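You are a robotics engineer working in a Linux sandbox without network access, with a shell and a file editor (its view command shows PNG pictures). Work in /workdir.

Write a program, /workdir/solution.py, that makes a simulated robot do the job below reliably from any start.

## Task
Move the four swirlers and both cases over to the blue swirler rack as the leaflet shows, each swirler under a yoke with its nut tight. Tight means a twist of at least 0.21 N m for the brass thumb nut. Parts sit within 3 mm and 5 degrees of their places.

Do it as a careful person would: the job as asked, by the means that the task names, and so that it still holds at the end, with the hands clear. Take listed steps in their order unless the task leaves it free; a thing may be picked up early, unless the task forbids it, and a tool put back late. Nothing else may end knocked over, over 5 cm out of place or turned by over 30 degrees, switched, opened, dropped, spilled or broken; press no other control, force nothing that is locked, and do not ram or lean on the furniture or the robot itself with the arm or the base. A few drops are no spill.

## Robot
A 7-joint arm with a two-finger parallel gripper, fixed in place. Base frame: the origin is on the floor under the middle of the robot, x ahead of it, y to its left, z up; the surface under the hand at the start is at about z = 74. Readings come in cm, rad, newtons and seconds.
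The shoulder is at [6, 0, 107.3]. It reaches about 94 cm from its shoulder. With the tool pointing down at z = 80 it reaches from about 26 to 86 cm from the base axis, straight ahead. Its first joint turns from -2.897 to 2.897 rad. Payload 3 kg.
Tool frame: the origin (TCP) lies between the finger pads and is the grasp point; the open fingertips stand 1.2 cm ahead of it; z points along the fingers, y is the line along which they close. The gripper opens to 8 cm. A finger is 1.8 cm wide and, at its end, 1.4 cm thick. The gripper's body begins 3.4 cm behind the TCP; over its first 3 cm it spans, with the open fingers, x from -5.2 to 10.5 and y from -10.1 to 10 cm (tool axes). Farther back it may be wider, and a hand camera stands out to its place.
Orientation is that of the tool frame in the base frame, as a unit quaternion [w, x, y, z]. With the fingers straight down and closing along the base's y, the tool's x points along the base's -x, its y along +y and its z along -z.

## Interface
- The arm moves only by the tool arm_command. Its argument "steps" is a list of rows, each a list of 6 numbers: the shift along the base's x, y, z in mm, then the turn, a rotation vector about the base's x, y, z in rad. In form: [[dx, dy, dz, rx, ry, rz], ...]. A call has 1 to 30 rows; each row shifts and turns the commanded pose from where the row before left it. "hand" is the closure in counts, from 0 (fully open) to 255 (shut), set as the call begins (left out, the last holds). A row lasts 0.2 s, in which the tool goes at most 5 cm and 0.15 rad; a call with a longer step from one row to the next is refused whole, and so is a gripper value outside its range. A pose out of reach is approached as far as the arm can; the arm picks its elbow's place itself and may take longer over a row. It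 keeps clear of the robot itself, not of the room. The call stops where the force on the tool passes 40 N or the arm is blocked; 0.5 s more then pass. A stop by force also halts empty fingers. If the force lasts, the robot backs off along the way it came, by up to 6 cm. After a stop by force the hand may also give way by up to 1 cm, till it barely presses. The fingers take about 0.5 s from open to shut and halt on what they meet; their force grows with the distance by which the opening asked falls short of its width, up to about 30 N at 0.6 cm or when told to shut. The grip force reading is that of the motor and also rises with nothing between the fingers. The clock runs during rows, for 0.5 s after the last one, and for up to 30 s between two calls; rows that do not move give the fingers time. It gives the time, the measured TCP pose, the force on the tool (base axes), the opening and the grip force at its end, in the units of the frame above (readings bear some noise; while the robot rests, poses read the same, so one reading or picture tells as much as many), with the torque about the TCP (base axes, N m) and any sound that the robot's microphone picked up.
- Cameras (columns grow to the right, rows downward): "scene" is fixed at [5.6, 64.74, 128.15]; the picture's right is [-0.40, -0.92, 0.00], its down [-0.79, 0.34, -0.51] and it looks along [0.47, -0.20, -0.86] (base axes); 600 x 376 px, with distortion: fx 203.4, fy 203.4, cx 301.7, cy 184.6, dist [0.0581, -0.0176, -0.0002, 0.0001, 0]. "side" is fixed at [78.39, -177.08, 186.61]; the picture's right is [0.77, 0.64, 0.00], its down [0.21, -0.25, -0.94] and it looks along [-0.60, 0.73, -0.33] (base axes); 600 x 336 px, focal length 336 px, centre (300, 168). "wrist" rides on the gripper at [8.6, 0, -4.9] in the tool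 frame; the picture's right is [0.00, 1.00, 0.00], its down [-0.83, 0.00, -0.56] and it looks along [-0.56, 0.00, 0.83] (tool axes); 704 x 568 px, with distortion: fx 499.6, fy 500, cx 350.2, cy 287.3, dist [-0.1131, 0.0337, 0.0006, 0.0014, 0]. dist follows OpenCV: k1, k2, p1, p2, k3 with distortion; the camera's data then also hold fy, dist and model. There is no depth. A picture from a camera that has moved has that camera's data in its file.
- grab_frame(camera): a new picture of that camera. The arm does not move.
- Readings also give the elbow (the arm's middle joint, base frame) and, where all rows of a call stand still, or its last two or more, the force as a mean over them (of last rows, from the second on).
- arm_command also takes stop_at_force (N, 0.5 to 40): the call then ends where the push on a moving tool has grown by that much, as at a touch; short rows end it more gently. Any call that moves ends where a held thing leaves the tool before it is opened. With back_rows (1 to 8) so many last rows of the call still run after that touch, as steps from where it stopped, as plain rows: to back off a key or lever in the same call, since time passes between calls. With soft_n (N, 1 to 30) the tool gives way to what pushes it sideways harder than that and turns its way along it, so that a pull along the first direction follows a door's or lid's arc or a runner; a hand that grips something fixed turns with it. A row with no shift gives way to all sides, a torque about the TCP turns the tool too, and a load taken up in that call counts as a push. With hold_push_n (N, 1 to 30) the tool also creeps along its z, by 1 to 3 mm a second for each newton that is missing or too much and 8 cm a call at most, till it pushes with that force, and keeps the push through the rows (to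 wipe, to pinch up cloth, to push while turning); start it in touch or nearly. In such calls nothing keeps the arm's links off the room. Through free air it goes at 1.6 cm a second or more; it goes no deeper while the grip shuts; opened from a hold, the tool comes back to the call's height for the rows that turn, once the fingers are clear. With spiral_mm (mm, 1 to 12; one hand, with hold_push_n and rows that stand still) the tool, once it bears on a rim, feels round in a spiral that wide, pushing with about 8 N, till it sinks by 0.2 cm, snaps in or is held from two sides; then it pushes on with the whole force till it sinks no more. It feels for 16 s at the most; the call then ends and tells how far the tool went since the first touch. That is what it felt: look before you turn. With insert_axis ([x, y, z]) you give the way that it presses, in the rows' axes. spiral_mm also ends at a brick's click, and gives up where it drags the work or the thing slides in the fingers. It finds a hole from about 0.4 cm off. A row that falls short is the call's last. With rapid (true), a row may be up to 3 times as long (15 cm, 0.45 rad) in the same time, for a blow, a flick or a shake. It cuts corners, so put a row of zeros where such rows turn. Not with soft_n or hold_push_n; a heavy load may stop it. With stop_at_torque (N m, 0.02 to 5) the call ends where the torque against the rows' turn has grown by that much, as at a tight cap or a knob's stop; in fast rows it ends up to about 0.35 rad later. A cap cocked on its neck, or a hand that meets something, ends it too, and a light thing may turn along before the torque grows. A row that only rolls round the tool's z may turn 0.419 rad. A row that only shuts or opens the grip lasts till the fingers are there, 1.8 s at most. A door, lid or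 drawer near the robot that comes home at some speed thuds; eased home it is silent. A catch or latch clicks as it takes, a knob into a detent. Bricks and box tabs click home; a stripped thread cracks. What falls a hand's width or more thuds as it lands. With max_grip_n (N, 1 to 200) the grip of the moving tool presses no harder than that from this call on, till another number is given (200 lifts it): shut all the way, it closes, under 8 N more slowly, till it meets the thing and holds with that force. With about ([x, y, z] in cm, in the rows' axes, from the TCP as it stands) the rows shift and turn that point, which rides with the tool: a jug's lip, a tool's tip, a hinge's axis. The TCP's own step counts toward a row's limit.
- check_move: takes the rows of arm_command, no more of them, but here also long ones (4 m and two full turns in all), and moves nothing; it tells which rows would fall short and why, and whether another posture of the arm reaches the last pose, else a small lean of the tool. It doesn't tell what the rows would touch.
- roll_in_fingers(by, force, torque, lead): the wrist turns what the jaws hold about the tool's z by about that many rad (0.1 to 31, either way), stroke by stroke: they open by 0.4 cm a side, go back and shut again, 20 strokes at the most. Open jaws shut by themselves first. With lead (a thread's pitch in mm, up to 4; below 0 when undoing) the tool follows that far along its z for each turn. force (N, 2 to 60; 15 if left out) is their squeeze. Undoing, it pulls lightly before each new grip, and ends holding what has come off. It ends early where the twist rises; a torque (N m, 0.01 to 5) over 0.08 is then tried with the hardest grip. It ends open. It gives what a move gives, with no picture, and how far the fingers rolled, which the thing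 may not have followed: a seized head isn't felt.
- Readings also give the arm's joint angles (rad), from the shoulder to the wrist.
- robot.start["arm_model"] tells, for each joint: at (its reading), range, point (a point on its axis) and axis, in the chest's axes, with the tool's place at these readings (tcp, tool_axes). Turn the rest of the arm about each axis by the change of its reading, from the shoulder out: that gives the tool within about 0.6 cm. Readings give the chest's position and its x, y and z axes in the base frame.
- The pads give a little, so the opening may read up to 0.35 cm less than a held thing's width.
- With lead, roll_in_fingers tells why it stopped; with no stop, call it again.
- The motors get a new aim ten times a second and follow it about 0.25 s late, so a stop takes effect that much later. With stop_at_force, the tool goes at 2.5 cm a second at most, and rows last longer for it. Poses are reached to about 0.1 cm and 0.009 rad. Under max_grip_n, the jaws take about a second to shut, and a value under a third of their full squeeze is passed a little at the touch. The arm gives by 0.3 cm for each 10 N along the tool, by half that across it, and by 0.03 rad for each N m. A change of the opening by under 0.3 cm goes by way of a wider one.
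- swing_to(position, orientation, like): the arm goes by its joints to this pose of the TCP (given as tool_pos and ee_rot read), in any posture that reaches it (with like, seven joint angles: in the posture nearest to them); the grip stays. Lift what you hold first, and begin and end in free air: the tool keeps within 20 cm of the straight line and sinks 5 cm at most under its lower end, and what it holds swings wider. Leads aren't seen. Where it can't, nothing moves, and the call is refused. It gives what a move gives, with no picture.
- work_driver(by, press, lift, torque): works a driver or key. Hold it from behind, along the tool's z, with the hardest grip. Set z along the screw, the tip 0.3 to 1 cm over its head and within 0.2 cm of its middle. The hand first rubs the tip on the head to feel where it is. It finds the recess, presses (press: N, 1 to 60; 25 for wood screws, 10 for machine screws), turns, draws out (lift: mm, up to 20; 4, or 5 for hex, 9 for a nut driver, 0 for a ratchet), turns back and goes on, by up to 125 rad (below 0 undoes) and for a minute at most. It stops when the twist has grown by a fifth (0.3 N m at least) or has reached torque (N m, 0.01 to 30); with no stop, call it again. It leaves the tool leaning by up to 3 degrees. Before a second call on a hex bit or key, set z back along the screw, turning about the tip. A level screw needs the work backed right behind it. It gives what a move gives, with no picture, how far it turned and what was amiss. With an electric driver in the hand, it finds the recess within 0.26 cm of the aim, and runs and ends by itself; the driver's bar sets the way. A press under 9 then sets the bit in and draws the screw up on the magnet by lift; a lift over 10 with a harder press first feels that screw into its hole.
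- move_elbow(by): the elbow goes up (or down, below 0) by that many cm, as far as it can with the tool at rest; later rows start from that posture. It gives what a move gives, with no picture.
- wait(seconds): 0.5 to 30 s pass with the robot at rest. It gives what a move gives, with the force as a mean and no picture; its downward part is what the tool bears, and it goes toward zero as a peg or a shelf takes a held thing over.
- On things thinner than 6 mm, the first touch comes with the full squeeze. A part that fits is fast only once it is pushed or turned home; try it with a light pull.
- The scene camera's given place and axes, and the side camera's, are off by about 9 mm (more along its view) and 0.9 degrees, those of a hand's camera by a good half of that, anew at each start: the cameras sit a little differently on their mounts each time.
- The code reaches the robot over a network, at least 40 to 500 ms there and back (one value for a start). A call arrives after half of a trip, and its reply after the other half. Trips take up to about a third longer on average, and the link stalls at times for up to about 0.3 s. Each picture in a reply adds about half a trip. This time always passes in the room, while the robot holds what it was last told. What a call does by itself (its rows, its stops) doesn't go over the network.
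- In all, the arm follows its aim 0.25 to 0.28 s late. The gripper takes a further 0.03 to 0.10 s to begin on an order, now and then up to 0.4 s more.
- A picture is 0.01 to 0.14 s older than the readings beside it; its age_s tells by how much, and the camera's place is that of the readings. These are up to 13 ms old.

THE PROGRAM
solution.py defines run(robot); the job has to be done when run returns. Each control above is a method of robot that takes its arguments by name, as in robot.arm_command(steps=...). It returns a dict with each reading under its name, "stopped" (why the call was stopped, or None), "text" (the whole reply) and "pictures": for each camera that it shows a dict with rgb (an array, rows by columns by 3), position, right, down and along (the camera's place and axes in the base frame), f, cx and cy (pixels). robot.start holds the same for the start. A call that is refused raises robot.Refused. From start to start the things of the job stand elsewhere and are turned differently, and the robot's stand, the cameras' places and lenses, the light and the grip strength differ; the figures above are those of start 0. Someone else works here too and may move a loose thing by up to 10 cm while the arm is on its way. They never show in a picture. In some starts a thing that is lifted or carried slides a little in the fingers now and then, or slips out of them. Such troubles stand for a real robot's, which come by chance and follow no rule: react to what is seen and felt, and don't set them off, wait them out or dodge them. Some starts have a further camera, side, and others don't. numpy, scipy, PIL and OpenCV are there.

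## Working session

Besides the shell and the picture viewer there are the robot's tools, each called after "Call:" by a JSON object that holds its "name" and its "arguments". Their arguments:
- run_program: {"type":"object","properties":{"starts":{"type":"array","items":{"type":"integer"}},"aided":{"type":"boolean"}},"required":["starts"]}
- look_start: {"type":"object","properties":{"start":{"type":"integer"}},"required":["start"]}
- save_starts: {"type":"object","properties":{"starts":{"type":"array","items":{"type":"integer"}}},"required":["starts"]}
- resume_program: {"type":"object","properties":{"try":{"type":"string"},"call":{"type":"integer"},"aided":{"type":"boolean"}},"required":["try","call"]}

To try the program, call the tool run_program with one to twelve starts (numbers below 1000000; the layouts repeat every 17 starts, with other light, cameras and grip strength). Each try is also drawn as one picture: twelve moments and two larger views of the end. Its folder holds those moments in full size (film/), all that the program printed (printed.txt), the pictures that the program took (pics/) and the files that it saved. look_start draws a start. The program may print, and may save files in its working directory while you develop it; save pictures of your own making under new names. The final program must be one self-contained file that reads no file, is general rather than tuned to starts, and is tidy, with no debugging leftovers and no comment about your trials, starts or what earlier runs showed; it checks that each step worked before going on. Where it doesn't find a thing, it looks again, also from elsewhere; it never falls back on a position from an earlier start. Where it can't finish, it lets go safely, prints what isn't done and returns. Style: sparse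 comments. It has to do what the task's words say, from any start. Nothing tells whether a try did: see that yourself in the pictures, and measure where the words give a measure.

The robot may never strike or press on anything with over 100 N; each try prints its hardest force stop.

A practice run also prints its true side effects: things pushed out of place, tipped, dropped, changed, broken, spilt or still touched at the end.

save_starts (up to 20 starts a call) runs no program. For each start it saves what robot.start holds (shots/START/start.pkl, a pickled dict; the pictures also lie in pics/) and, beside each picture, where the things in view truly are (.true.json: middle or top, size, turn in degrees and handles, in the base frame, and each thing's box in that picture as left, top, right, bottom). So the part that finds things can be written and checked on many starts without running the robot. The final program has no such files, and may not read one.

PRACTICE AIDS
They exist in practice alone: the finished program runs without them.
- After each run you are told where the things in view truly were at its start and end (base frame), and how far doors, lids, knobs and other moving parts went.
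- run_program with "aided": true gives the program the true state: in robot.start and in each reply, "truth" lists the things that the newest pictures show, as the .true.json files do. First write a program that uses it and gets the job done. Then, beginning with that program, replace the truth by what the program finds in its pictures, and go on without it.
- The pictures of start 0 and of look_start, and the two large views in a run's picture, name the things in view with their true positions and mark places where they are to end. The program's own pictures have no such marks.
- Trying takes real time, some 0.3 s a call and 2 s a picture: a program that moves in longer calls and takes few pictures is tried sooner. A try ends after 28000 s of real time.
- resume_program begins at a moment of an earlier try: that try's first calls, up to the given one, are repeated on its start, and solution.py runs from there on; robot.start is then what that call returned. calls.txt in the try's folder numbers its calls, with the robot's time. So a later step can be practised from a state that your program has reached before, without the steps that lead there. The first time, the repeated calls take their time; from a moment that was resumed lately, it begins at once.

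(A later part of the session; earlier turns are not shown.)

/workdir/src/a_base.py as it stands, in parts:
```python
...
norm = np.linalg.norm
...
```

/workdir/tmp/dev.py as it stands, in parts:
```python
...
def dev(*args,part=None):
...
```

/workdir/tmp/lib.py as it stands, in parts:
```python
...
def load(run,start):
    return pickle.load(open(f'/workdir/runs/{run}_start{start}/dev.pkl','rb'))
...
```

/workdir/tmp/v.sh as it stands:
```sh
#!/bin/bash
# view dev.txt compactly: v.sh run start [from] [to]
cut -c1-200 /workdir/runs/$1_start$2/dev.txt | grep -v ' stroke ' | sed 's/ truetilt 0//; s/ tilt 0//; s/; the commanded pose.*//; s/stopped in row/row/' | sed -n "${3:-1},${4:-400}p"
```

```bash
cd /workdir && cat tmp/calls.py; python3 tmp/calls.py 019 56 272 289 | cut -c1-220; python3 tmp/calls.py 019 56 372 416 | cut -c1-220
```

```text
import sys,pickle,numpy as np
np.set_printoptions(precision=2,suppress=True,linewidth=200)
D=pickle.load(open(f'/workdir/runs/{sys.argv[1]}_start{sys.argv[2]}/dev.pkl','rb'))
for i in range(int(sys.argv[3]),int(sys.argv[4])+1):
    n,k,o=D['calls'][i-1]; k=dict(k); st=np.array(k.pop('steps',[[0]*6]))
    if n in('grab_frame','check_move'): print(i,n); continue
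    print(i,len(st),st.sum(0),k,'t',o['t'],o['tool_pos'],'F',o['contact_force'],'M',o['moment'],'op',o['opening'],o['gripper_force'],(o['stopped'] or '')[8:60], o['joint angles'] if len(sys.argv)>5 else '')
272 4 [ 0.   0.   0.   0.   0.  -1.2] {'hand': 255, 'stop_at_torque': 0.12} t 403.7 [42.7, 42.17, 81.04] F [-3.5, -1.6, 0.1] M [0.01, 0.03, -0.02] op 2.71 21.0  
273 4 [0.  0.  0.  0.  0.  1.2] {'hand': 140} t 405.3 [42.74, 42.19, 81.09] F [0.7, 0.6, 0.1] M [0.05, -0.01, -0.01] op 3.64 0.0  
274 4 [ 0.   0.   0.   0.   0.  -1.2] {'hand': 255, 'stop_at_torque': 0.12} t 406.9 [42.73, 42.17, 81.08] F [-0.3, 0.2, -0.2] M [-0.03, 0.09, 0.0] op 2.73 20.6  
275 4 [0.  0.  0.  0.  0.  1.2] {'hand': 140} t 408.2 [42.74, 42.15, 81.09] F [-0.5, 0.2, -0.4] M [-0.02, -0.05, -0.01] op 3.63 0.0  
276 4 [ 0.   0.   0.   0.   0.  -1.2] {'hand': 255, 'stop_at_torque': 0.12} t 410.0 [42.69, 42.17, 81.07] F [0.0, -2.8, 0.6] M [0.01, -0.03, 0.01] op 2.72 20.9  
277 4 [0.  0.  0.  0.  0.  1.2] {'hand': 140} t 411.5 [42.73, 42.22, 81.2] F [-0.5, 0.0, 0.2] M [0.03, 0.0, -0.02] op 3.64 0.1  
278 4 [ 0.   0.   0.   0.   0.  -1.2] {'hand': 255, 'stop_at_torque': 0.12} t 413.1 [42.71, 42.19, 81.16] F [0.1, 1.8, 0.0] M [-0.05, -0.06, 0.02] op 2.72 20.9 in row 4: the torque grew by the amount asked; the c 
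279 4 [-0.01 -0.39 -1.07  0.   -0.    0.57] {'hand': 140} t 414.4 [42.68, 42.17, 81.02] F [-0.4, 0.0, 1.0] M [0.01, 0.0, 0.02] op 3.62 0.0  
280 1 [0. 0. 0. 0. 0. 0.] {'hand': 255} t 415.4 [42.69, 42.16, 81.02] F [-0.1, 0.1, -0.3] M [0.03, -0.02, -0.07] op 2.72 21.5  
281 28 [ 0.   0.   0.   0.   0.  -1.2] {'hand': 255, 'stop_at_torque': 0.32} t 424.1 [42.75, 42.17, 81.0] F [1.0, 0.2, 0.9] M [0.02, 0.01, 0.13] op 2.76 21.8  
282 4 [0.  0.  0.  0.  0.  1.2] {'hand': 140} t 425.6 [42.78, 42.15, 81.02] F [-0.5, -0.5, -0.6] M [0.05, 0.03, -0.03] op 3.68 0.0  
283 1 [0. 0. 0. 0. 0. 0.] {'hand': 255} t 426.6 [42.7, 42.17, 81.04] F [-1.6, 2.1, 0.4] M [-0.06, -0.02, 0.02] op 2.72 21.6  
284 28 [ 0.   0.   0.   0.   0.  -1.2] {'hand': 255, 'stop_at_torque': 0.32} t 434.4 [42.78, 42.18, 81.02] F [0.0, 0.5, 0.3] M [-0.02, 0.02, 0.29] op 2.74 21.2  
285 4 [0.  0.  0.  0.  0.  1.2] {'hand': 140} t 435.8 [42.66, 42.25, 80.99] F [0.1, 0.3, -0.2] M [-0.02, -0.01, 0.0] op 3.64 0.2  
286 1 [0. 0. 0. 0. 0. 0.] {'hand': 255} t 436.8 [42.71, 42.23, 80.99] F [0.9, 3.0, 0.1] M [-0.04, 0.0, 0.05] op 2.72 21.1  
287 28 [ 0.   0.   0.   0.   0.  -1.2] {'hand': 255, 'stop_at_torque': 0.3} t 439.9 [42.71, 42.17, 81.0] F [-0.2, 0.6, 0.8] M [-0.03, -0.04, -0.06] op 2.74 21.5 in row 11: the torque grew by the amount asked; the  
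288 1 [0. 0. 0. 0. 0. 0.] {'hand': 134} t 440.9 [42.71, 42.17, 81.0] F [0.6, -0.2, -0.4] M [0.02, -0.03, -0.02] op 3.82 0.0  
289 5 [ 0.  0. 30.  0.  0.  0.] {} t 442.5 [42.7, 42.24, 83.96] F [-1.1, 1.2, -0.1] M [-0.02, 0.01, -0.02] op 3.82 0.0  
372 4 [ 0.   0.   0.   0.   0.  -1.2] {'hand': 255, 'stop_at_torque': 0.12} t 579.2 [37.79, 46.99, 81.01] F [-2.8, 0.1, 1.4] M [0.01, -0.02, -0.01] op 2.73 20.7  
373 4 [0.  0.  0.  0.  0.  1.2] {'hand': 140} t 581.1 [37.83, 46.92, 81.02] F [-0.6, -0.3, -0.7] M [0.02, -0.01, 0.03] op 3.62 0.0  
374 4 [ 0.   0.   0.   0.   0.  -1.2] {'hand': 255, 'stop_at_torque': 0.12} t 582.7 [37.82, 46.99, 81.07] F [-5.2, 1.6, 0.8] M [-0.02, -0.04, -0.04] op 2.73 20.5  
375 4 [0.  0.  0.  0.  0.  1.2] {'hand': 140} t 584.5 [37.94, 46.95, 81.08] F [0.3, -0.9, -0.2] M [0.0, 0.01, -0.02] op 3.63 0.0  
376 4 [ 0.   0.   0.   0.   0.  -1.2] {'hand': 255, 'stop_at_torque': 0.12} t 586.1 [37.84, 47.01, 81.04] F [0.2, 1.8, 0.8] M [-0.03, 0.03, -0.08] op 2.72 20.6 in row 4: the torque grew by the amount asked; the c 
377 4 [ 0.74 -0.26  0.13 -0.01  0.    0.64] {'hand': 140} t 587.7 [37.93, 46.97, 81.06] F [-0.4, -0.1, -0.4] M [0.0, -0.02, -0.02] op 3.6 0.0  
378 1 [0. 0. 0. 0. 0. 0.] {'hand': 255} t 588.6 [37.86, 47.0, 81.06] F [-3.1, 0.7, -0.7] M [0.07, 0.02, -0.01] op 2.74 20.9  
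379 28 [ 0.   0.   0.   0.   0.  -1.2] {'hand': 255, 'stop_at_torque': 0.32} t 597.6 [37.89, 47.03, 81.04] F [-0.2, 0.7, 0.7] M [-0.02, -0.03, 0.18] op 2.74 21.2  
380 4 [0.  0.  0.  0.  0.  1.2] {'hand': 140} t 599.2 [37.91, 47.0, 81.13] F [1.4, 0.2, 0.1] M [-0.01, -0.01, -0.01] op 3.61 0.1  
381 1 [0. 0. 0. 0. 0. 0.] {'hand': 255} t 600.2 [37.86, 47.02, 81.1] F [-2.9, -1.6, 0.9] M [-0.01, 0.16, 0.05] op 2.7 21.1  
382 28 [ 0.   0.   0.   0.   0.  -1.2] {'hand': 255, 'stop_at_torque': 0.32} t 608.3 [37.88, 47.01, 81.11] F [-0.5, 4.0, 2.5] M [-0.04, 0.07, 0.07] op 2.7 20.6  
383 4 [0.  0.  0.  0.  0.  1.2] {'hand': 140} t 609.9 [37.84, 47.0, 81.09] F [0.4, -0.6, 0.3] M [0.01, 0.02, 0.02] op 3.6 0.2  
384 1 [0. 0. 0. 0. 0. 0.] {'hand': 255} t 611.1 [37.86, 47.03, 81.05] F [-0.7, 0.3, 0.3] M [0.09, 0.07, 0.03] op 2.71 20.6  
385 28 [ 0.   0.   0.   0.   0.  -1.2] {'hand': 255, 'stop_at_torque': 0.3} t 618.5 [37.86, 47.01, 81.06] F [-1.6, 2.1, 0.7] M [-0.05, -0.03, 0.03] op 2.7 21.0  
386 4 [0.  0.  0.  0.  0.  1.2] {'hand': 140} t 620.3 [37.93, 46.92, 81.1] F [-0.1, 0.2, -0.1] M [-0.06, -0.03, 0.0] op 3.63 0.0  
387 1 [0. 0. 0. 0. 0. 0.] {'hand': 255} t 621.3 [37.83, 46.92, 81.1] F [-2.2, -0.2, 0.3] M [-0.03, 0.1, 0.03] op 2.71 21.6  
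388 28 [ 0.   0.   0.   0.   0.  -1.2] {'hand': 255, 'stop_at_torque': 0.28} t 629.5 [37.88, 47.01, 81.11] F [-0.8, 0.6, 0.4] M [0.06, 0.02, 0.03] op 2.72 21.1  
389 4 [0.  0.  0.  0.  0.  1.2] {'hand': 140} t 631.0 [37.93, 46.99, 81.11] F [-0.3, 0.1, 0.1] M [0.01, -0.01, -0.06] op 3.61 0.0  
390 1 [0. 0. 0. 0. 0. 0.] {'hand': 255} t 632.0 [37.83, 47.0, 81.1] F [-3.3, -0.2, 0.7] M [-0.03, 0.11, 0.02] op 2.69 21.0  
391 28 [ 0.   0.   0.   0.   0.  -1.2] {'hand': 255, 'stop_at_torque': 0.26} t 640.2 [37.86, 47.02, 81.11] F [-0.6, 1.0, 3.3] M [0.0, -0.01, 0.09] op 2.73 21.5  
392 1 [0. 0. 0. 0. 0. 0.] {'hand': 134} t 641.2 [37.88, 46.94, 81.04] F [-0.6, 0.4, 0.0] M [0.01, 0.05, 0.03] op 3.84 0.2  
393 5 [ 0.  0. 30.  0.  0.  0.] {} t 642.7 [37.83, 46.96, 84.11] F [0.1, -1.2, -0.5] M [-0.05, -0.01, -0.03] op 3.84 0.1  
394 check_move
395 7 [-129.4    31.76  120.67   -0.07    0.13    0.6 ] {'hand': 0} t 644.8 [24.83, 50.21, 96.17] F [1.2, -0.6, 0.1] M [-0.02, 0.01, 0.0] op 8.01 0.1  
396 grab_frame
397 check_move
398 6 [ 112.83 -112.42    0.      0.      0.      0.  ] {'hand': 0} t 646.8 [36.23, 38.94, 96.2] F [-0.7, 0.5, -0.1] M [0.01, -0.03, -0.04] op 8.01 0.1  
399 grab_frame
400 7 [  16.34   81.22 -120.76    0.13   -0.07    0.6 ] {'hand': 134} t 649.0 [37.83, 47.01, 84.16] F [-0.3, -0.9, 0.7] M [0.06, 0.01, 0.0] op 3.76 0.0  
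401 9 [  0.   0. -30.   0.   0.   0.] {'stop_at_force': 6} t 651.4 [37.82, 47.05, 81.08] F [0.4, -0.4, -1.0] M [-0.01, 0.0, 0.05] op 3.76 0.1  
402 4 [ 0.09 -0.02 -0.04  0.    0.    0.  ] {'hand': 140} t 652.8 [37.82, 47.05, 81.07] F [0.1, -0.7, -0.2] M [-0.03, -0.01, -0.01] op 3.58 0.0  
403 4 [ 0.   0.   0.   0.   0.  -1.2] {'hand': 255, 'stop_at_torque': 0.12} t 654.0 [37.85, 47.06, 81.12] F [0.3, -0.2, 0.0] M [-0.07, 0.11, -0.03] op 2.75 20.5 in row 3: the torque grew by the amount asked; the c 
404 4 [ 0.29 -0.24 -0.67 -0.   -0.    0.07] {'hand': 140} t 655.6 [37.83, 47.06, 81.02] F [0.6, 0.1, 1.2] M [0.02, 0.03, 0.01] op 3.6 0.0  
405 1 [0. 0. 0. 0. 0. 0.] {'hand': 255} t 656.6 [37.84, 47.06, 81.03] F [0.2, -0.1, 0.3] M [-0.05, -0.12, 0.08] op 2.73 21.4  
406 28 [ 0.   0.   0.   0.   0.  -1.2] {'hand': 255, 'stop_at_torque': 0.32} t 665.1 [37.86, 47.03, 81.06] F [0.2, 0.1, 0.0] M [-0.02, 0.06, -0.04] op 2.75 20.4  
407 4 [0.  0.  0.  0.  0.  1.2] {'hand': 140} t 666.7 [37.83, 47.1, 81.07] F [-0.9, 0.2, 0.3] M [0.02, 0.0, 0.0] op 3.67 0.1  
408 1 [0. 0. 0. 0. 0. 0.] {'hand': 255} t 667.7 [37.84, 47.08, 81.05] F [0.5, 0.4, -0.3] M [-0.02, -0.1, 0.03] op 2.72 21.0  
409 28 [ 0.   0.   0.   0.   0.  -1.2] {'hand': 255, 'stop_at_torque': 0.32} t 676.7 [37.87, 47.03, 81.06] F [1.6, 2.2, -0.1] M [0.12, -0.02, 0.08] op 2.77 21.0  
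410 4 [0.  0.  0.  0.  0.  1.2] {'hand': 140} t 678.3 [37.85, 47.0, 81.0] F [0.7, 0.8, 0.6] M [0.02, 0.02, 0.0] op 3.64 0.1  
411 1 [0. 0. 0. 0. 0. 0.] {'hand': 255} t 679.3 [37.85, 47.05, 81.02] F [0.8, -0.5, -0.9] M [-0.06, -0.13, 0.04] op 2.72 20.3  
412 28 [ 0.   0.   0.   0.   0.  -1.2] {'hand': 255, 'stop_at_torque': 0.3} t 687.9 [37.93, 47.06, 81.09] F [-0.8, 0.2, -0.3] M [0.08, 0.04, 0.1] op 2.76 21.2  
413 4 [0.  0.  0.  0.  0.  1.2] {'hand': 140} t 689.8 [37.91, 47.01, 81.06] F [-0.3, -1.0, -0.9] M [0.03, -0.03, 0.0] op 3.62 0.0  
414 1 [0. 0. 0. 0. 0. 0.] {'hand': 255} t 690.7 [37.83, 47.01, 81.06] F [-2.0, 0.1, -0.8] M [-0.04, -0.09, 0.01] op 2.74 20.9  
415 28 [ 0.   0.   0.   0.   0.  -1.2] {'hand': 255, 'stop_at_torque': 0.28} t 693.0 [37.84, 47.04, 81.06] F [-0.4, 0.6, 0.6] M [-0.03, -0.05, -0.16] op 2.7 21.2 in row 6: the torque grew by the amount asked; the c 
416 1 [0. 0. 0. 0. 0. 0.] {'hand': 134} t 694.0 [37.84, 47.04, 81.06] F [-0.2, 0.3, -0.1] M [0.04, -0.02, 0.0] op 3.81 0.0  
```

```bash
cd /workdir && cat tmp/dev.py; python3 - <<'E'
import pickle
D=pickle.load(open('/workdir/runs/019_start56/dev.pkl','rb'))
print(D.keys())
n,k,o=D['calls'][280]
print(o.keys())
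print(o.get('text'))
for t in o.get('truth',[]): 
    if 'nut' in str(t): print(t)
E
```

```text
# ---- development harness
import pickle, traceback, time
class _Dev: pics=[]; events=[]; calls=[]; truth=None; t=0; job=None; lines=[]
_KIND={'small swirler':'swirler','neck yoke':'yoke','brass thumb nut':'nut','pin case':'pin case','target case':'target case'}
def _fmt(a):
    if isinstance(a,(float,np.floating)): return f'{a:.2f}'
    if isinstance(a,(list,tuple,np.ndarray)): return '['+' '.join(_fmt(x) for x in a)+']'
    return str(a)
def dev(*args,part=None):
    line=f'{_Dev.t:.0f}s c{len(_Dev.calls)} p{len(_Dev.pics)-1} '+' '.join(_fmt(a) for a in args)
    if part is not None:
        line+=f' | {part.kind} {_fmt(apply(inv(_Dev.job.scene.rack.T),part.middle))} tilt {np.degrees(tilt_of(part.T)):.0f}'
        tr=[t for t in _Dev.truth or () if _KIND.get(t['name'])==part.kind and 'centre' in t]
        if tr and args[0]!='plan':
            t=min(tr,key=lambda t:norm(t['centre']-part.middle)); line+=f" err {_fmt(part.middle-t['centre'])} truetilt {t.get('tilt')}"
            if part.kind not in ROUND: line+=f" dyaw {np.degrees(wrap(yaw_of(part.T)-np.radians(t['yaw']+90),np.pi)):.1f}"
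        _Dev.events.append((args[0],len(_Dev.pics)-1,part.kind,part.T.copy()))
    _Dev.lines.append(line)
class _Robot:
    def __init__(s,r): s.r=r; s.start=r.start; s.Refused=r.Refused
    def __getattr__(s,n):
        def call(**k):
            out=getattr(s.r,n)(**k); j=_Dev.job
            _Dev.calls.append((n,k,{a:b for a,b in out.items() if a not in('pictures','truth')})); _Dev.t=out.get('t',_Dev.t)
            if n=='grab_frame':
                _Dev.truth=out.get('truth'); p=dict(out['pictures'][k['camera']]); p['png']=cv2.imencode('.png',p.pop('rgb'))[1]
                _Dev.pics.append(dict(pic=p,truth=_Dev.truth,tool=j.arm.tool,opening=j.arm.opening,mount=j.mount,rack=j.scene and j.scene.rack.T,call=len(_Dev.calls),
                    state=j.scene and dict(table=j.scene.table,frame=j.scene.frame,leaflet=j.scene.leaflet.T,bare=np.packbits(j.scene.bare),pots=[b.T for b in j.scene.pots],aim=j.arm.aim,held=j.held,parts=[(b.kind,b.T.copy(),b.score,b.placed,b is j.part) for b in j.scene.parts])))
            elif n!='check_move':
                extra=[l for l in out['text'].splitlines() if 'sound' in l.lower() or 'heard' in l.lower()]
                st=out.get('stopped')
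                if st and 'as much as was asked' not in st and 'amount asked' not in st: extra.append(st)
                if extra: dev('NOTE',*extra)
            return out
        return call
_run,_init=run,Job.__init__
def _hook(s,r): _init(s,r); _Dev.job=s
Job.__init__=_hook
def run(robot):
    try: _run(_Robot(robot))
    except Exception: dev('CRASH',traceback.format_exc()); print(traceback.format_exc()[-300:])
    finally:
        open('dev.txt','w').write('\n'.join(_Dev.lines)+'\n')
        pickle.dump(dict(pics=_Dev.pics,events=_Dev.events,calls=_Dev.calls),open('dev.pkl','wb'))
dict_keys(['pics', 'events', 'calls'])
dict_keys(['stopped', 'text', 't', 'tool_pos', 'ee_rot', 'contact_force', 'moment', 'opening', 'gripper_force', 'joint angles', 'elbow', "joints allow a turn about the tool's z of", 'chest position', 'chest axes'])
t: 424.1
tool_pos: [42.75, 42.17, 81.0]
ee_rot: [0.001, -0.096, 0.995, 0.0]
contact_force: [1.0, 0.2, 0.9]
moment: [0.02, 0.01, 0.13]
opening: 2.76
gripper_force: 21.8
joint angles: [1.274, 0.517, -0.394, 2.164, 0.386, 0.527, 0.398]
elbow: [15.37, 20.37, 130.84]
joints allow a turn about the tool's z of: [2.094, -5.061]
chest position: [0.0, 0.01, 107.3]
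chest axes: [[1.0, 0.0, 0.0], [0.0, 1.0, 0.0], [0.0, 0.0, 1.0]]
```

```bash
cd /workdir && python3 - <<'E'
import pickle
for s in (56,59,60,51):
    D=pickle.load(open(f'/workdir/runs/019_start{s}/dev.pkl','rb'))
    print(s)
    for t in D['pics'][-1]['truth']+D['pics'][-2]['truth']:
        if 'nut' in t['name']: print(t)
D=pickle.load(open(f'/workdir/runs/019_start56/dev.pkl','rb'))
for p in (69,70,71,72):
    for t in D['pics'][p]['truth']:
        if 'nut' in t['name']: print(p,t)
E
ls runs | awk -F_ '{print $1}' | uniq | tr '\n' ' '; grep -l roll_in_fingers runs/*/calls.txt | head
```

```text
56
{'name': 'brass thumb nut', 'centre': [33.1, 51.9, 80.3], 'size': [2.8, 2.8, 1.6], 'yaw': -24.0, 'tilt': 0, 'foot_top_z': [79.5, 81.1]}
{'name': 'brass thumb nut', 'centre': [37.9, 47.1, 80.3], 'size': [2.8, 2.8, 1.6], 'yaw': -76.0, 'tilt': 0, 'foot_top_z': [79.5, 81.1]}
{'name': 'brass thumb nut', 'centre': [28.3, 56.7, 80.3], 'size': [2.8, 2.8, 1.6], 'yaw': 148.0, 'tilt': 0, 'foot_top_z': [79.5, 81.1]}
{'name': 'brass thumb nut', 'centre': [42.7, 42.3, 80.3], 'size': [2.8, 2.8, 1.6], 'yaw': 139.0, 'tilt': 0, 'foot_top_z': [79.5, 81.1]}
{'name': 'brass thumb nut', 'centre': [33.1, 51.9, 80.3], 'size': [2.8, 2.8, 1.6], 'yaw': -24.0, 'tilt': 0, 'foot_top_z': [79.5, 81.1]}
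{'name': 'brass thumb nut', 'centre': [37.9, 47.1, 80.3], 'size': [2.8, 2.8, 1.6], 'yaw': -76.0, 'tilt': 0, 'foot_top_z': [79.5, 81.1]}
{'name': 'brass thumb nut', 'centre': [28.3, 56.7, 80.3], 'size': [2.8, 2.8, 1.6], 'yaw': 148.0, 'tilt': 0, 'foot_top_z': [79.5, 81.1]}
{'name': 'brass thumb nut', 'centre': [42.7, 42.3, 80.3], 'size': [2.8, 2.8, 1.6], 'yaw': 139.0, 'tilt': 0, 'foot_top_z': [79.5, 81.1]}
59
{'name': 'brass thumb nut', 'centre': [31.7, 60.2, 80.3], 'size': [2.8, 2.8, 1.6], 'yaw': 126.0, 'tilt': 0, 'foot_top_z': [79.5, 81.1]}
{'name': 'brass thumb nut', 'centre': [36.5, 55.4, 80.3], 'size': [2.8, 2.8, 1.6], 'yaw': -118.0, 'tilt': 0, 'foot_top_z': [79.5, 81.1]}
{'name': 'brass thumb nut', 'centre': [41.3, 50.6, 80.3], 'size': [2.8, 2.8, 1.6], 'yaw': 21.0, 'tilt': 0, 'foot_top_z': [79.5, 81.1]}
{'name': 'brass thumb nut', 'centre': [46.1, 45.8, 80.3], 'size': [2.8, 2.8, 1.6], 'yaw': 110.0, 'tilt': 0, 'foot_top_z': [79.5, 81.1]}
{'name': 'brass thumb nut', 'centre': [31.7, 60.2, 80.3], 'size': [2.8, 2.8, 1.6], 'yaw': 126.0, 'tilt': 0, 'foot_top_z': [79.5, 81.1]}
{'name': 'brass thumb nut', 'centre': [36.5, 55.4, 80.3], 'size': [2.8, 2.8, 1.6], 'yaw': -118.0, 'tilt': 0, 'foot_top_z': [79.5, 81.1]}
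{'name': 'brass thumb nut', 'centre': [41.3, 50.6, 80.3], 'size': [2.8, 2.8, 1.6], 'yaw': 21.0, 'tilt': 0, 'foot_top_z': [79.5, 81.1]}
{'name': 'brass thumb nut', 'centre': [46.1, 45.8, 80.3], 'size': [2.8, 2.8, 1.6], 'yaw': 110.0, 'tilt': 0, 'foot_top_z': [79.5, 81.1]}
60
{'name': 'brass thumb nut', 'centre': [46.3, 45.7, 80.3], 'size': [2.8, 2.8, 1.6], 'yaw': 5.0, 'tilt': 0, 'foot_top_z': [79.5, 81.1]}
{'name': 'brass thumb nut', 'centre': [41.5, 50.6, 80.3], 'size': [2.8, 2.8, 1.6], 'yaw': -32.0, 'tilt': 0, 'foot_top_z': [79.5, 81.1]}
{'name': 'brass thumb nut', 'centre': [31.9, 60.2, 80.3], 'size': [2.8, 2.8, 1.6], 'yaw': 85.0, 'tilt': 0, 'foot_top_z': [79.5, 81.1]}
{'name': 'brass thumb nut', 'centre': [36.7, 55.4, 80.3], 'size': [2.8, 2.8, 1.6], 'yaw': 79.0, 'tilt': 0, 'foot_top_z': [79.5, 81.1]}
{'name': 'brass thumb nut', 'centre': [46.3, 45.7, 80.3], 'size': [2.8, 2.8, 1.6], 'yaw': 5.0, 'tilt': 0, 'foot_top_z': [79.5, 81.1]}
{'name': 'brass thumb nut', 'centre': [41.5, 50.6, 80.3], 'size': [2.8, 2.8, 1.6], 'yaw': -32.0, 'tilt': 0, 'foot_top_z': [79.5, 81.1]}
{'name': 'brass thumb nut', 'centre': [31.9, 60.2, 80.3], 'size': [2.8, 2.8, 1.6], 'yaw': 85.0, 'tilt': 0, 'foot_top_z': [79.5, 81.1]}
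{'name': 'brass thumb nut', 'centre': [36.7, 55.4, 80.3], 'size': [2.8, 2.8, 1.6], 'yaw': 79.0, 'tilt': 0, 'foot_top_z': [79.5, 81.1]}
51
{'name': 'brass thumb nut', 'centre': [31.9, 53.1, 80.3], 'size': [2.8, 2.8, 1.6], 'yaw': 28.0, 'tilt': 0, 'foot_top_z': [79.5, 81.1]}
{'name': 'brass thumb nut', 'centre': [41.5, 43.5, 80.3], 'size': [2.8, 2.8, 1.6], 'yaw': -93.0, 'tilt': 0, 'foot_top_z': [79.5, 81.1]}
{'name': 'brass thumb nut', 'centre': [36.7, 48.3, 80.3], 'size': [2.8, 2.8, 1.6], 'yaw': -72.0, 'tilt': 0, 'foot_top_z': [79.5, 81.1]}
{'name': 'brass thumb nut', 'centre': [46.3, 38.6, 80.3], 'size': [2.8, 2.8, 1.6], 'yaw': 112.0, 'tilt': 0, 'foot_top_z': [79.5, 81.1]}
{'name': 'brass thumb nut', 'centre': [31.9, 53.1, 80.3], 'size': [2.8, 2.8, 1.6], 'yaw': 28.0, 'tilt': 0, 'foot_top_z': [79.5, 81.1]}
{'name': 'brass thumb nut', 'centre': [41.5, 43.5, 80.3], 'size': [2.8, 2.8, 1.6], 'yaw': -93.0, 'tilt': 0, 'foot_top_z': [79.5, 81.1]}
{'name': 'brass thumb nut', 'centre': [36.7, 48.3, 80.3], 'size': [2.8, 2.8, 1.6], 'yaw': -72.0, 'tilt': 0, 'foot_top_z': [79.5, 81.1]}
{'name': 'brass thumb nut', 'centre': [46.3, 38.6, 80.3], 'size': [2.8, 2.8, 1.6], 'yaw': 112.0, 'tilt': 0, 'foot_top_z': [79.5, 81.1]}
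69 {'name': 'brass thumb nut', 'centre': [69.6, 26.5, 74.8], 'size': [2.8, 2.8, 1.6], 'yaw': -55.0, 'tilt': 0, 'foot_top_z': [74.0, 75.6]}
69 {'name': 'brass thumb nut', 'centre': [37.9, 47.0, 81.0], 'size': [2.8, 2.8, 1.6], 'yaw': -53.0, 'tilt': 0, 'foot_top_z': [80.2, 81.8]}
69 {'name': 'brass thumb nut', 'centre': [65.7, 41.1, 74.8], 'size': [2.8, 2.8, 1.6], 'yaw': -108.0, 'tilt': 0, 'foot_top_z': [74.0, 75.6]}
69 {'name': 'brass thumb nut', 'centre': [42.7, 42.2, 80.3], 'size': [2.8, 2.8, 1.6], 'yaw': 139.0, 'tilt': 0, 'foot_top_z': [79.5, 81.1]}
70 {'name': 'brass thumb nut', 'centre': [69.6, 26.5, 74.8], 'size': [2.8, 2.8, 1.6], 'yaw': -55.0, 'tilt': 0, 'foot_top_z': [74.0, 75.6]}
70 {'name': 'brass thumb nut', 'centre': [37.8, 47.0, 80.3], 'size': [2.8, 2.8, 1.6], 'yaw': -73.0, 'tilt': 0, 'foot_top_z': [79.5, 81.1]}
70 {'name': 'brass thumb nut', 'centre': [65.7, 41.1, 74.8], 'size': [2.8, 2.8, 1.6], 'yaw': -108.0, 'tilt': 0, 'foot_top_z': [74.0, 75.6]}
70 {'name': 'brass thumb nut', 'centre': [42.7, 42.2, 80.3], 'size': [2.8, 2.8, 1.6], 'yaw': 139.0, 'tilt': 0, 'foot_top_z': [79.5, 81.1]}
71 {'name': 'brass thumb nut', 'centre': [69.6, 26.5, 74.8], 'size': [2.8, 2.8, 1.6], 'yaw': -55.0, 'tilt': 0, 'foot_top_z': [74.0, 75.6]}
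71 {'name': 'brass thumb nut', 'centre': [37.8, 47.0, 80.3], 'size': [2.8, 2.8, 1.6], 'yaw': -73.0, 'tilt': 0, 'foot_top_z': [79.5, 81.1]}
71 {'name': 'brass thumb nut', 'centre': [65.7, 41.1, 74.8], 'size': [2.8, 2.8, 1.6], 'yaw': -108.0, 'tilt': 0, 'foot_top_z': [74.0, 75.6]}
71 {'name': 'brass thumb nut', 'centre': [42.7, 42.2, 80.3], 'size': [2.8, 2.8, 1.6], 'yaw': 139.0, 'tilt': 0, 'foot_top_z': [79.5, 81.1]}
72 {'name': 'brass thumb nut', 'centre': [69.6, 26.5, 74.8], 'size': [2.8, 2.8, 1.6], 'yaw': -55.0, 'tilt': 0, 'foot_top_z': [74.0, 75.6]}
72 {'name': 'brass thumb nut', 'centre': [37.8, 47.0, 80.3], 'size': [2.8, 2.8, 1.6], 'yaw': -76.0, 'tilt': 0, 'foot_top_z': [79.5, 81.1]}
72 {'name': 'brass thumb nut', 'centre': [65.7, 41.1, 74.8], 'size': [2.8, 2.8, 1.6], 'yaw': -108.0, 'tilt': 0, 'foot_top_z': [74.0, 75.6]}
72 {'name': 'brass thumb nut', 'centre': [42.6, 42.2, 80.3], 'size': [2.8, 2.8, 1.6], 'yaw': 139.0, 'tilt': 0, 'foot_top_z': [79.5, 81.1]}
002 003 005 006 007 008 009 010 011 012 013 014 015 016 017 018 019 runs/007_start16/calls.txt
runs/009_start16/calls.txt
```

```bash
cd /workdir && cat > tmp/nutang.py <<'E'
import pickle,glob,sys,numpy as np
for r in sys.argv[1:]:
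  for d in sorted(glob.glob(f'/workdir/runs/{r}_start*')):
    try: D=pickle.load(open(d+'/dev.pkl','rb'))
    except Exception: continue
    C,P=D['calls'],D['pics']; out=[]
    for a,b in zip(P,P[1:]):
        tw=[c for c in C[a['call']:b['call']] if c[1].get('stop_at_torque',0)>0.13 or c[0]=='roll_in_fingers']
        if not tw or not a['truth']: continue
        at=np.array(tw[-1][2]['tool_pos'])
        def nut(p):
            n=[t for t in p['truth'] if 'nut' in t['name'] and np.linalg.norm(np.array(t['centre'])-at)<2]
            return n[0]['yaw'] if n else np.nan
        n=sum(c[1].get('stop_at_torque',0)==0.12 for c in C[a['call']:b['call']])
        out.append(f"{(nut(a)-nut(b)+180)%360-180:.0f}({n},{len(tw)},{tw[-1][1].get('stop_at_torque')})"); g=tw[-1][2]['gripper_force']
    if out: print(d.split('/')[-1],'grip',g,' '.join(out))
E
python3 tmp/nutang.py 015 016 017 018 019; grep -n roll_in runs/007_start16/calls.txt runs/009_start16/calls.txt | cut -c1-250; cat runs/009_start16/printed.txt | tail -30 | cut -c1-200
```

```text
015_start1 grip 22.8 15(32,1,0.32) 14(32,1,0.32) 15(32,1,0.32) 15(32,1,0.32)
015_start11 grip 33.0 15(32,1,0.32) 15(32,1,0.32) 13(32,1,0.32) 15(32,1,0.32)
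015_start2 grip 30.2 14(32,1,0.32) 15(32,1,0.32) 15(32,1,0.32) 15(32,1,0.32)
015_start3 grip 38.4 14(32,1,0.32) 14(32,1,0.32) 14(32,1,0.32) 14(32,1,0.32)
015_start4 grip 24.3 16(32,1,0.32) 14(32,1,0.32) 15(32,1,0.32) 14(32,1,0.32)
015_start7 grip 44.2 15(32,1,0.32) 21(32,1,0.32) 19(32,1,0.32) nan(32,1,0.32)
019_start51 grip 24.4 14(32,1,0.32) 15(32,1,0.32) 16(32,2,0.32) 16(32,2,0.32)
019_start56 grip 21.3 16(32,3,0.3) 20(32,5,0.26) 3(1,4,0.28) 14(32,1,0.32) 17(32,4,0.28)
019_start59 grip 24.8 14(32,1,0.32) 15(32,1,0.32) 15(32,1,0.32) 15(32,1,0.32)
019_start60 grip 31.1 14(32,1,0.32) 14(32,1,0.32) 14(32,1,0.32) 16(32,1,0.32)
019_start61 grip 36.9 15(32,1,0.32) 16(32,1,0.32) 16(32,1,0.32) 14(32,1,0.32)
019_start63 grip 41.8 18(32,1,0.32) 18(32,1,0.32) 14(32,1,0.32) 16(32,1,0.32)
019_start64 grip 38.6 15(32,1,0.32) 14(32,1,0.32) 16(32,1,0.32) 14(32,1,0.32)
019_start65 grip 39.4 15(32,1,0.32) 16(32,1,0.32) 18(32,1,0.32) 14(32,1,0.32)
019_start66 grip 42.6 14(32,1,0.32) 14(32,1,0.32) 14(32,1,0.32) 14(32,1,0.32)
019_start67 grip 42.0 14(32,1,0.32) 15(32,1,0.32) 14(32,1,0.32) 16(32,1,0.32)
runs/007_start16/calls.txt:68:68 91.1 s roll_in_fingers
runs/007_start16/calls.txt:70:70 98.0 s roll_in_fingers
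runs/009_start16/calls.txt:188:188 274.8 s roll_in_fingers
tight 6.75 14 200 186.6 [59.97, 13.28, 80.61] q7 0.773 F [0.9, 0.7, 0.2] M [-0.02, 0.05, 0.35] 2.71 38.5 None {}
   truth 1 {'name': 'brass thumb nut', 'centre': [60.0, 13.3, 80.3], 'yaw': 7.0, 'tilt': 0, 'foot_top_z': [79.5, 81.1]}
   truth 2 {'name': 'brass thumb nut', 'centre': [60.0, 13.3, 80.3], 'yaw': 32.0, 'tilt': 0, 'foot_top_z': [79.5, 81.1]}
tight 6.95 14 200 198.9 [60.0, 13.26, 80.8] q7 0.773 F [-1.3, 1.7, 2.9] M [-0.06, 0.04, 0.36] 2.73 38.8 None {}
   truth 3 {'name': 'brass thumb nut', 'centre': [60.0, 13.2, 80.3], 'yaw': 7.0, 'tilt': 0, 'foot_top_z': [79.5, 81.1]}
   truth 4 {'name': 'brass thumb nut', 'centre': [60.0, 13.3, 80.3], 'yaw': 33.0, 'tilt': 0, 'foot_top_z': [79.5, 81.1]}
tight 7.15 14 200 211.2 [60.03, 13.22, 80.92] q7 0.771 F [0.1, 0.9, -0.7] M [0.11, -0.12, 0.24] 2.73 39.2 None {}
   truth 5 {'name': 'brass thumb nut', 'centre': [60.0, 13.3, 80.3], 'yaw': 7.0, 'tilt': 0, 'foot_top_z': [79.5, 81.1]}
   truth 6 {'name': 'brass thumb nut', 'centre': [60.0, 13.3, 80.3], 'yaw': 33.0, 'tilt': 0, 'foot_top_z': [79.5, 81.1]}
tight 7.35 14 200 223.7 [59.99, 13.28, 81.09] q7 0.768 F [1.8, 4.6, -2.6] M [0.0, 0.02, 0.37] 2.74 39.1 None {}
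   truth 7 {'name': 'brass thumb nut', 'centre': [60.0, 13.3, 80.3], 'yaw': 7.0, 'tilt': 0, 'foot_top_z': [79.5, 81.1]}
   truth 8 {'name': 'brass thumb nut', 'centre': [60.0, 13.2, 80.3], 'yaw': 32.0, 'tilt': 0, 'foot_top_z': [79.5, 81.1]}
tight 6.95 14 22 236.1 [59.97, 13.25, 80.62] q7 0.773 F [0.5, -0.7, -0.3] M [-0.03, -0.01, 0.11] 2.75 23.7 None {}
   truth 9 {'name': 'brass thumb nut', 'centre': [60.0, 13.2, 80.3], 'yaw': 14.0, 'tilt': 0, 'foot_top_z': [79.5, 81.1]}
   truth 10 {'name': 'brass thumb nut', 'centre': [60.0, 13.2, 80.3], 'yaw': 48.0, 'tilt': 0, 'foot_top_z': [79.5, 81.1]}
tight 6.95 3 22 246.3 [60.01, 13.25, 80.68] q7 0.771 F [-0.3, 1.0, 0.3] M [-0.02, 0.01, 0.08] 2.78 21.2 None {}
   truth 11 {'name': 'brass thumb nut', 'centre': [60.0, 13.2, 80.3], 'yaw': 14.0, 'tilt': 0, 'foot_top_z': [79.5, 81.1]}
   truth 12 {'name': 'brass thumb nut', 'centre': [60.0, 13.2, 80.3], 'yaw': 48.0, 'tilt': 0, 'foot_top_z': [79.5, 81.1]}
tight 6.95 3 200 256.3 [60.01, 13.23, 80.62] q7 0.768 F [0.2, 0.2, -1.0] M [-0.14, -0.08, 0.4] 2.71 39.2 None {}
   truth 13 {'name': 'brass thumb nut', 'centre': [60.0, 13.2, 80.3], 'yaw': 4.0, 'tilt': 0, 'foot_top_z': [79.5, 81.1]}
   truth 14 {'name': 'brass thumb nut', 'centre': [60.0, 13.2, 80.3], 'yaw': 32.0, 'tilt': 0, 'foot_top_z': [79.5, 81.1]}
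roll 274.8 [59.98, 13.27, 80.7] q7 0.777 F [-0.2, -0.7, 0.6] M [0.05, -0.01, -0.02] 4.27 0.0 None {'mean force': [0.04, 0.06, 0.13], 'fingers rolled': 1.396, 'strokes': 2}
   truth 15 {'name': 'brass thumb nut', 'centre': [60.0, 13.3, 80.3], 'yaw': 15.0, 'tilt': 0, 'foot_top_z': [79.5, 81.1]}
```

```bash
cd /workdir && tmp/v.sh 019 61 1 3000 | awk '$1+0>40 && $1+0<330' | cut -c1-170; python3 tmp/calls.py 019 61 60 78 | cut -c1-200; cat tmp/show.py | head -30
```

```text
45s c32 p12 spot 0.85 0.01 | swirler [-26.78 -5.96 3.08] err [0.08 0.06 0.04]
46s c34 p13 spot 0.86 0.02 | swirler [-26.76 -5.97 3.08] err [0.09 0.05 0.04]
51s c36 p13 closed 2.52 36.70 [0.10 0.50 1.70]
51s c37 p14 gauge 0.86 0.09 | swirler [-26.87 -6.03 3.10] tilt 1 err [0.07 0.07 0.06]
56s c38 p14 NOTE row 15: the held thing left the tool
56s c38 p14 TROUBLE a part slipped out of the fingers
65s c47 p17 locate 3 0.81 | swirler [-25.07 -12.72 2.36] tilt 90 err [0.07 0.05 0.01] truetilt 90
65s c47 p17 locate 3 0.38 | yoke [-23.96 -18.00 10.19] tilt 90 err [-0.88 -3.97 9.74] dyaw -17.1
73s c50 p18 locate 4 0.35 | yoke [-25.16 -19.53 9.44] tilt 90 err [-2.82 -4.17 9.00] dyaw -49.7
77s c53 p19 locate 5 0.26 | yoke [-24.79 -19.03 11.81] tilt 90 err [-2.18 -4.10 11.36] dyaw -39.4
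82s c56 p20 locate 6 0.02 | yoke [5.36 2.75 2.27] tilt 2 err [13.00 10.77 1.82] dyaw 68.2
88s c59 p21 locate 7 0.01 | yoke [5.24 -2.03 2.15] tilt 8 err [9.58 7.45 1.70] dyaw 30.1
88s c60 p21 plan 1.51 [44.66 1.55 76.62 1.30 0.28 0.68] 2.60 | swirler [-25.09 -12.72 2.36] tilt 90
92s c62 p22 spot 0.86 0.04 | swirler [-25.10 -12.76 2.36] tilt 90 err [0.04 0.03 0.01] truetilt 90
94s c64 p23 spot 0.94 0.02 | swirler [-25.09 -12.76 2.36] tilt 90 err [0.04 0.03 0.01] truetilt 90
99s c66 p23 closed 2.52 36.80 [0.70 0.60 -0.10]
99s c67 p24 gauge 0.96 0.39 | swirler [-25.12 -12.70 2.42] tilt 90 err [-0.04 -0.02 0.07] truetilt 91
109s c69 p24 TROUBLE the arm is at the end of its reach
117s c75 p24 plan 0.08 [48.50 1.16 85.19 0.07 -0.02 -0.00] 2.60 | swirler [-13.56 -0.52 9.02] tilt 3
120s c77 p25 spot 0.00 0.00 | swirler [-13.55 -0.48 9.02] tilt 3 err [0.75 -0.48 3.38] truetilt 7
120s c77 p25 TROUBLE the swirler is not where it was
130s c86 p28 locate 3 0.82 | swirler [-14.42 -0.68 5.65] tilt 7 err [0.01 0.01 0.00] truetilt 7
130s c86 p28 locate 3 0.51 | yoke [-18.36 -17.43 14.80] tilt 90 err [-6.23 3.36 14.35] dyaw -28.3
136s c89 p29 locate 4 0.55 | yoke [-18.06 -17.13 12.69] tilt 90 err [-5.81 3.38 12.24] dyaw -51.9
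136s c90 p29 plan 0.12 [48.64 1.18 81.80 -0.09 -0.11 -0.00] 2.60 | swirler [-14.39 -0.69 5.65] tilt 7
141s c92 p30 spot 0.89 0.11 | swirler [-14.40 -0.67 5.65] tilt 7 err [0.04 0.01 0.00] truetilt 7
143s c94 p31 spot 0.88 0.07 | swirler [-14.40 -0.67 5.65] tilt 7 err [0.02 0.00 0.00] truetilt 7
147s c96 p31 closed 2.55 37.20 [-0.40 0.10 0.10]
147s c97 p32 gauge 0.89 0.06 | swirler [-14.53 -0.70 5.66] tilt 7 err [-0.00 0.09 0.02] truetilt 7
151s c99 p33 gauge 0.90 0.09 | swirler [10.00 -0.02 6.53] err [0.01 0.00 0.08]
155s c101 p33 lowered 1.03 [-0.09 0.02] [0.70 0.00 0.60]
158s c102 p33 NOTE row 6: it sank and bears again, or is held from two sides
158s c102 p33 felt {'spiral_mm': 3} 0.04 [0.01 0.07] [-0.10 0.20 0.70]
163s c108 p34 confirm 0.79 0.05 | swirler [10.16 0.03 4.58] err [-0.01 0.04 0.04]
163s c109 p34 plan 0.02 [58.13 1.40 79.25 0.17 -0.00 -0.00] 2.60 | swirler [-29.34 1.97 3.08]
167s c111 p35 spot 0.84 0.11 | swirler [-29.42 2.04 3.08] err [0.05 0.07 0.04]
169s c113 p36 spot 0.86 0.01 | swirler [-29.43 2.04 3.08] err [0.03 0.07 0.04]
173s c115 p36 closed 2.49 37.10 [1.30 -0.10 0.10]
173s c116 p37 gauge 0.89 0.04 | swirler [-29.44 2.01 3.09] err [0.01 0.05 0.04]
180s c118 p38 gauge 0.93 0.13 | swirler [3.35 0.11 6.61] tilt 1 err [0.03 -0.01 0.06]
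185s c120 p38 lowered 0.10 [0.03 0.02] [-0.50 -0.20 0.70]
190s c126 p39 confirm 0.67 0.07 | swirler [3.45 0.04 4.58] err [0.06 0.12 0.04]
190s c127 p39 plan 0.02 [61.93 1.56 79.25 0.01 0.00 -0.00] 2.60 | swirler [-39.22 -1.35 3.08]
194s c129 p40 spot 0.88 0.04 | swirler [-39.18 -1.35 3.08] err [0.05 -0.00 0.04]
196s c131 p41 spot 0.87 0.02 | swirler [-39.20 -1.35 3.08] err [0.03 0.02 0.04]
200s c133 p41 closed 2.54 36.90 [0.40 0.30 0.40]
200s c134 p42 gauge 0.88 0.04 | swirler [-39.10 -1.26 3.09] err [0.07 0.00 0.04]
206s c136 p43 gauge 0.91 0.11 | swirler [-3.46 0.12 6.44] err [0.03 0.05 0.09]
210s c138 p43 lowered 0.03 [0.01 0.03] [0.20 -0.70 0.80]
216s c144 p44 confirm 0.76 0.04 | swirler [-3.40 0.04 4.58] err [0.02 0.06 0.04]
216s c145 p44 plan 0.02 [67.27 1.36 79.25 -0.05 -0.00 -0.00] 2.60 | swirler [-32.50 10.84 3.08]
220s c147 p45 spot 0.85 0.02 | swirler [-32.50 10.82 3.08] err [-0.03 0.06 0.04]
222s c149 p46 spot 0.89 0.05 | swirler [-32.50 10.87 3.08] err [0.01 0.09 0.04]
226s c151 p46 closed 2.50 37.20 [-0.20 -0.20 -0.40]
226s c152 p47 gauge 0.91 0.05 | swirler [-32.48 10.86 3.10] err [0.02 0.07 0.05]
231s c154 p48 gauge 0.94 0.07 | swirler [-10.16 -0.10 6.57] err [0.04 0.02 0.12]
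236s c156 p48 lowered 0.08 [0.01 -0.05] [-0.20 0.10 0.10]
241s c162 p49 confirm 0.79 0.05 | swirler [-10.17 -0.03 4.58] err [0.09 0.07 0.04]
241s c164 p49 plan 5.41 [35.81 1.50 87.21 1.68 -0.00 0.90] 1.10 | yoke [-18.08 -17.15 12.69] tilt 90
262s c166 p50 spot 0.00 0.00 | yoke [-18.10 -17.13 12.69] tilt 90 err [-5.81 3.38 12.24] dyaw -51.9
262s c166 p50 TROUBLE the yoke is not where it was
273s c175 p53 locate 3 0.31 | yoke [-23.20 -22.69 2.12] tilt 104 err [-3.65 -7.83 1.68] dyaw 27.2
280s c178 p54 locate 4 0.33 | yoke [-24.70 -22.17 -0.05] tilt 105 err [-4.33 -6.35 -0.50] dyaw 37.6
287s c181 p55 locate 5 0.27 | yoke [-24.71 -22.10 -0.14] tilt 105 err [-4.29 -6.35 -0.59] dyaw 38.8
295s c184 p56 locate 6 0.21 | yoke [-22.27 -22.69 2.21] tilt 104 err [-3.02 -8.48 1.76] dyaw 33.6
305s c187 p57 locate 7 0.17 | yoke [-22.95 -22.62 1.92] tilt 104 err [-3.45 -7.95 1.48] dyaw 25.5
317s c190 p58 seek yoke 1
319s c193 p59 seek yoke 0
319s c194 p59 plan 0.82 [31.52 0.79 75.54 0.63 0.00 -0.10] 3.80 | yoke [3.79 -14.03 0.50]
324s c196 p60 spot 0.88 0.05 | yoke [3.80 -13.99 0.50] err [0.05 0.00 0.05] dyaw 0.0
326s c198 p61 spot 0.87 0.03 | yoke [3.78 -13.99 0.50] err [0.04 0.02 0.05] dyaw 0.1
60 check_move
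61 9 [-183.54  -35.5  -112.31   -0.26   -0.53   -0.64] {'hand': 131} t 92.3 [4.38, 46.87, 84.86] F [-0.6, 0.3, 0.1] M [0.02, 0.0, 0.01] op 3.92 0.0  
62 grab_frame
63 3 [ 20.86 -21.4  -40.     0.     0.     0.  ] {'hand': 131} t 93.9 [6.58, 44.86, 80.8] F [-0.3, -0.6, 0.5] M [0.02, 0.03, 0.01] op 3.92 0.2  
64 grab_frame
65 15 [  0.05  -0.03 -42.94   0.     0.    -0.  ] {'stop_at_force': 6} t 98.0 [6.48, 44.78, 76.46] F [0.1, -0.1, 0.1] M [0.0, -0.01, -0.03] op 3.92 0.1  
66 1 [0. 0. 0. 0. 0. 0.] {'hand': 255} t 99.0 [6.47, 44.78, 76.46] F [0.7, 0.6, -0.1] M [0.01, 0.01, 0.0] op 2.52 36.8  
67 grab_frame
68 30 [149.13  43.42  79.71   1.28   0.    -2.3 ] {} t 107.6 [21.52, 49.37, 84.31] F [0.0, 0.2, -2.1] M [-0.04, -0.01, 0.01] op 2.52 37.4  
69 11 [ 211.85 -211.93  -15.59    0.      0.      0.  ] {} t 109.3 [25.89, 44.75, 84.22] F [-1.0, -0.2, -0.6] M [0.0, -0.01, -0.01] op 2.52 37.3  
70 23 [-306.45   89.27  -13.63   -0.27   -0.15    0.97] {} t 111.7 [25.27, 44.29, 85.61] F [-0.5, 0.3, -0.3] M [-0.03, 0.02, -0.01] op 2.52 36.6  
71 22 [  0.     0.   -63.44   0.     0.     0.  ] {'stop_at_force': 10} t 112.9 [25.28, 44.29, 85.09] F [0.1, 0.3, -0.6] M [0.03, -0.01, 0.0] op 2.52 37.3  
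72 2 [0. 0. 0. 0. 0. 0.] {} t 113.9 [25.28, 44.3, 85.1] F [-0.1, 0.3, 0.3] M [0.01, -0.01, 0.0] op 2.52 36.8  
73 1 [0. 0. 0. 0. 0. 0.] {'hand': 147} t 115.2 [25.28, 44.3, 85.1] F [-0.4, -0.3, 0.0] M [0.02, 0.01, 0.01] op 3.41 0.1  
74 7 [ 0.   0.  32.4  0.   0.   0. ] {} t 117.3 [25.23, 44.41, 88.3] F [-0.5, 0.9, 0.6] M [0.01, -0.01, 0.02] op 3.41 0.1  
75 check_move
76 9 [ 1.77  1.21 40.05 -0.67  0.49  0.5 ] {'hand': 131} t 120.3 [25.29, 44.44, 92.33] F [0.4, -0.3, 1.1] M [0.04, 0.01, 0.06] op 3.92 0.0  
77 grab_frame
78 check_move
exec(open('/workdir/tmp/lib.py').read())
# show.py scale run:start:p,p,p ...
k=float(sys.argv[1]); ims=[]
for a in sys.argv[2:]:
    run,st,ps=a.split(':'); D=load(run,st)
    for p in ps.split(','):
        im=cv2.resize(bgr(pic(D['pics'][int(p)])),None,fx=k,fy=k,interpolation=cv2.INTER_AREA); im=(255*(im/255.)**0.75).astype(np.uint8)
        cv2.putText(im,f'{st}:{p}',(4,16),0,0.5,(0,255,255),1); ims.append(im)
n=min(len(ims),int(1750//ims[0].shape[1])); ims+=[ims[0]*0]*(-len(ims)%n)
cv2.imwrite('/workdir/tmp/o.png',np.vstack([np.hstack(ims[i:i+n]) for i in range(0,len(ims),n)]))
```

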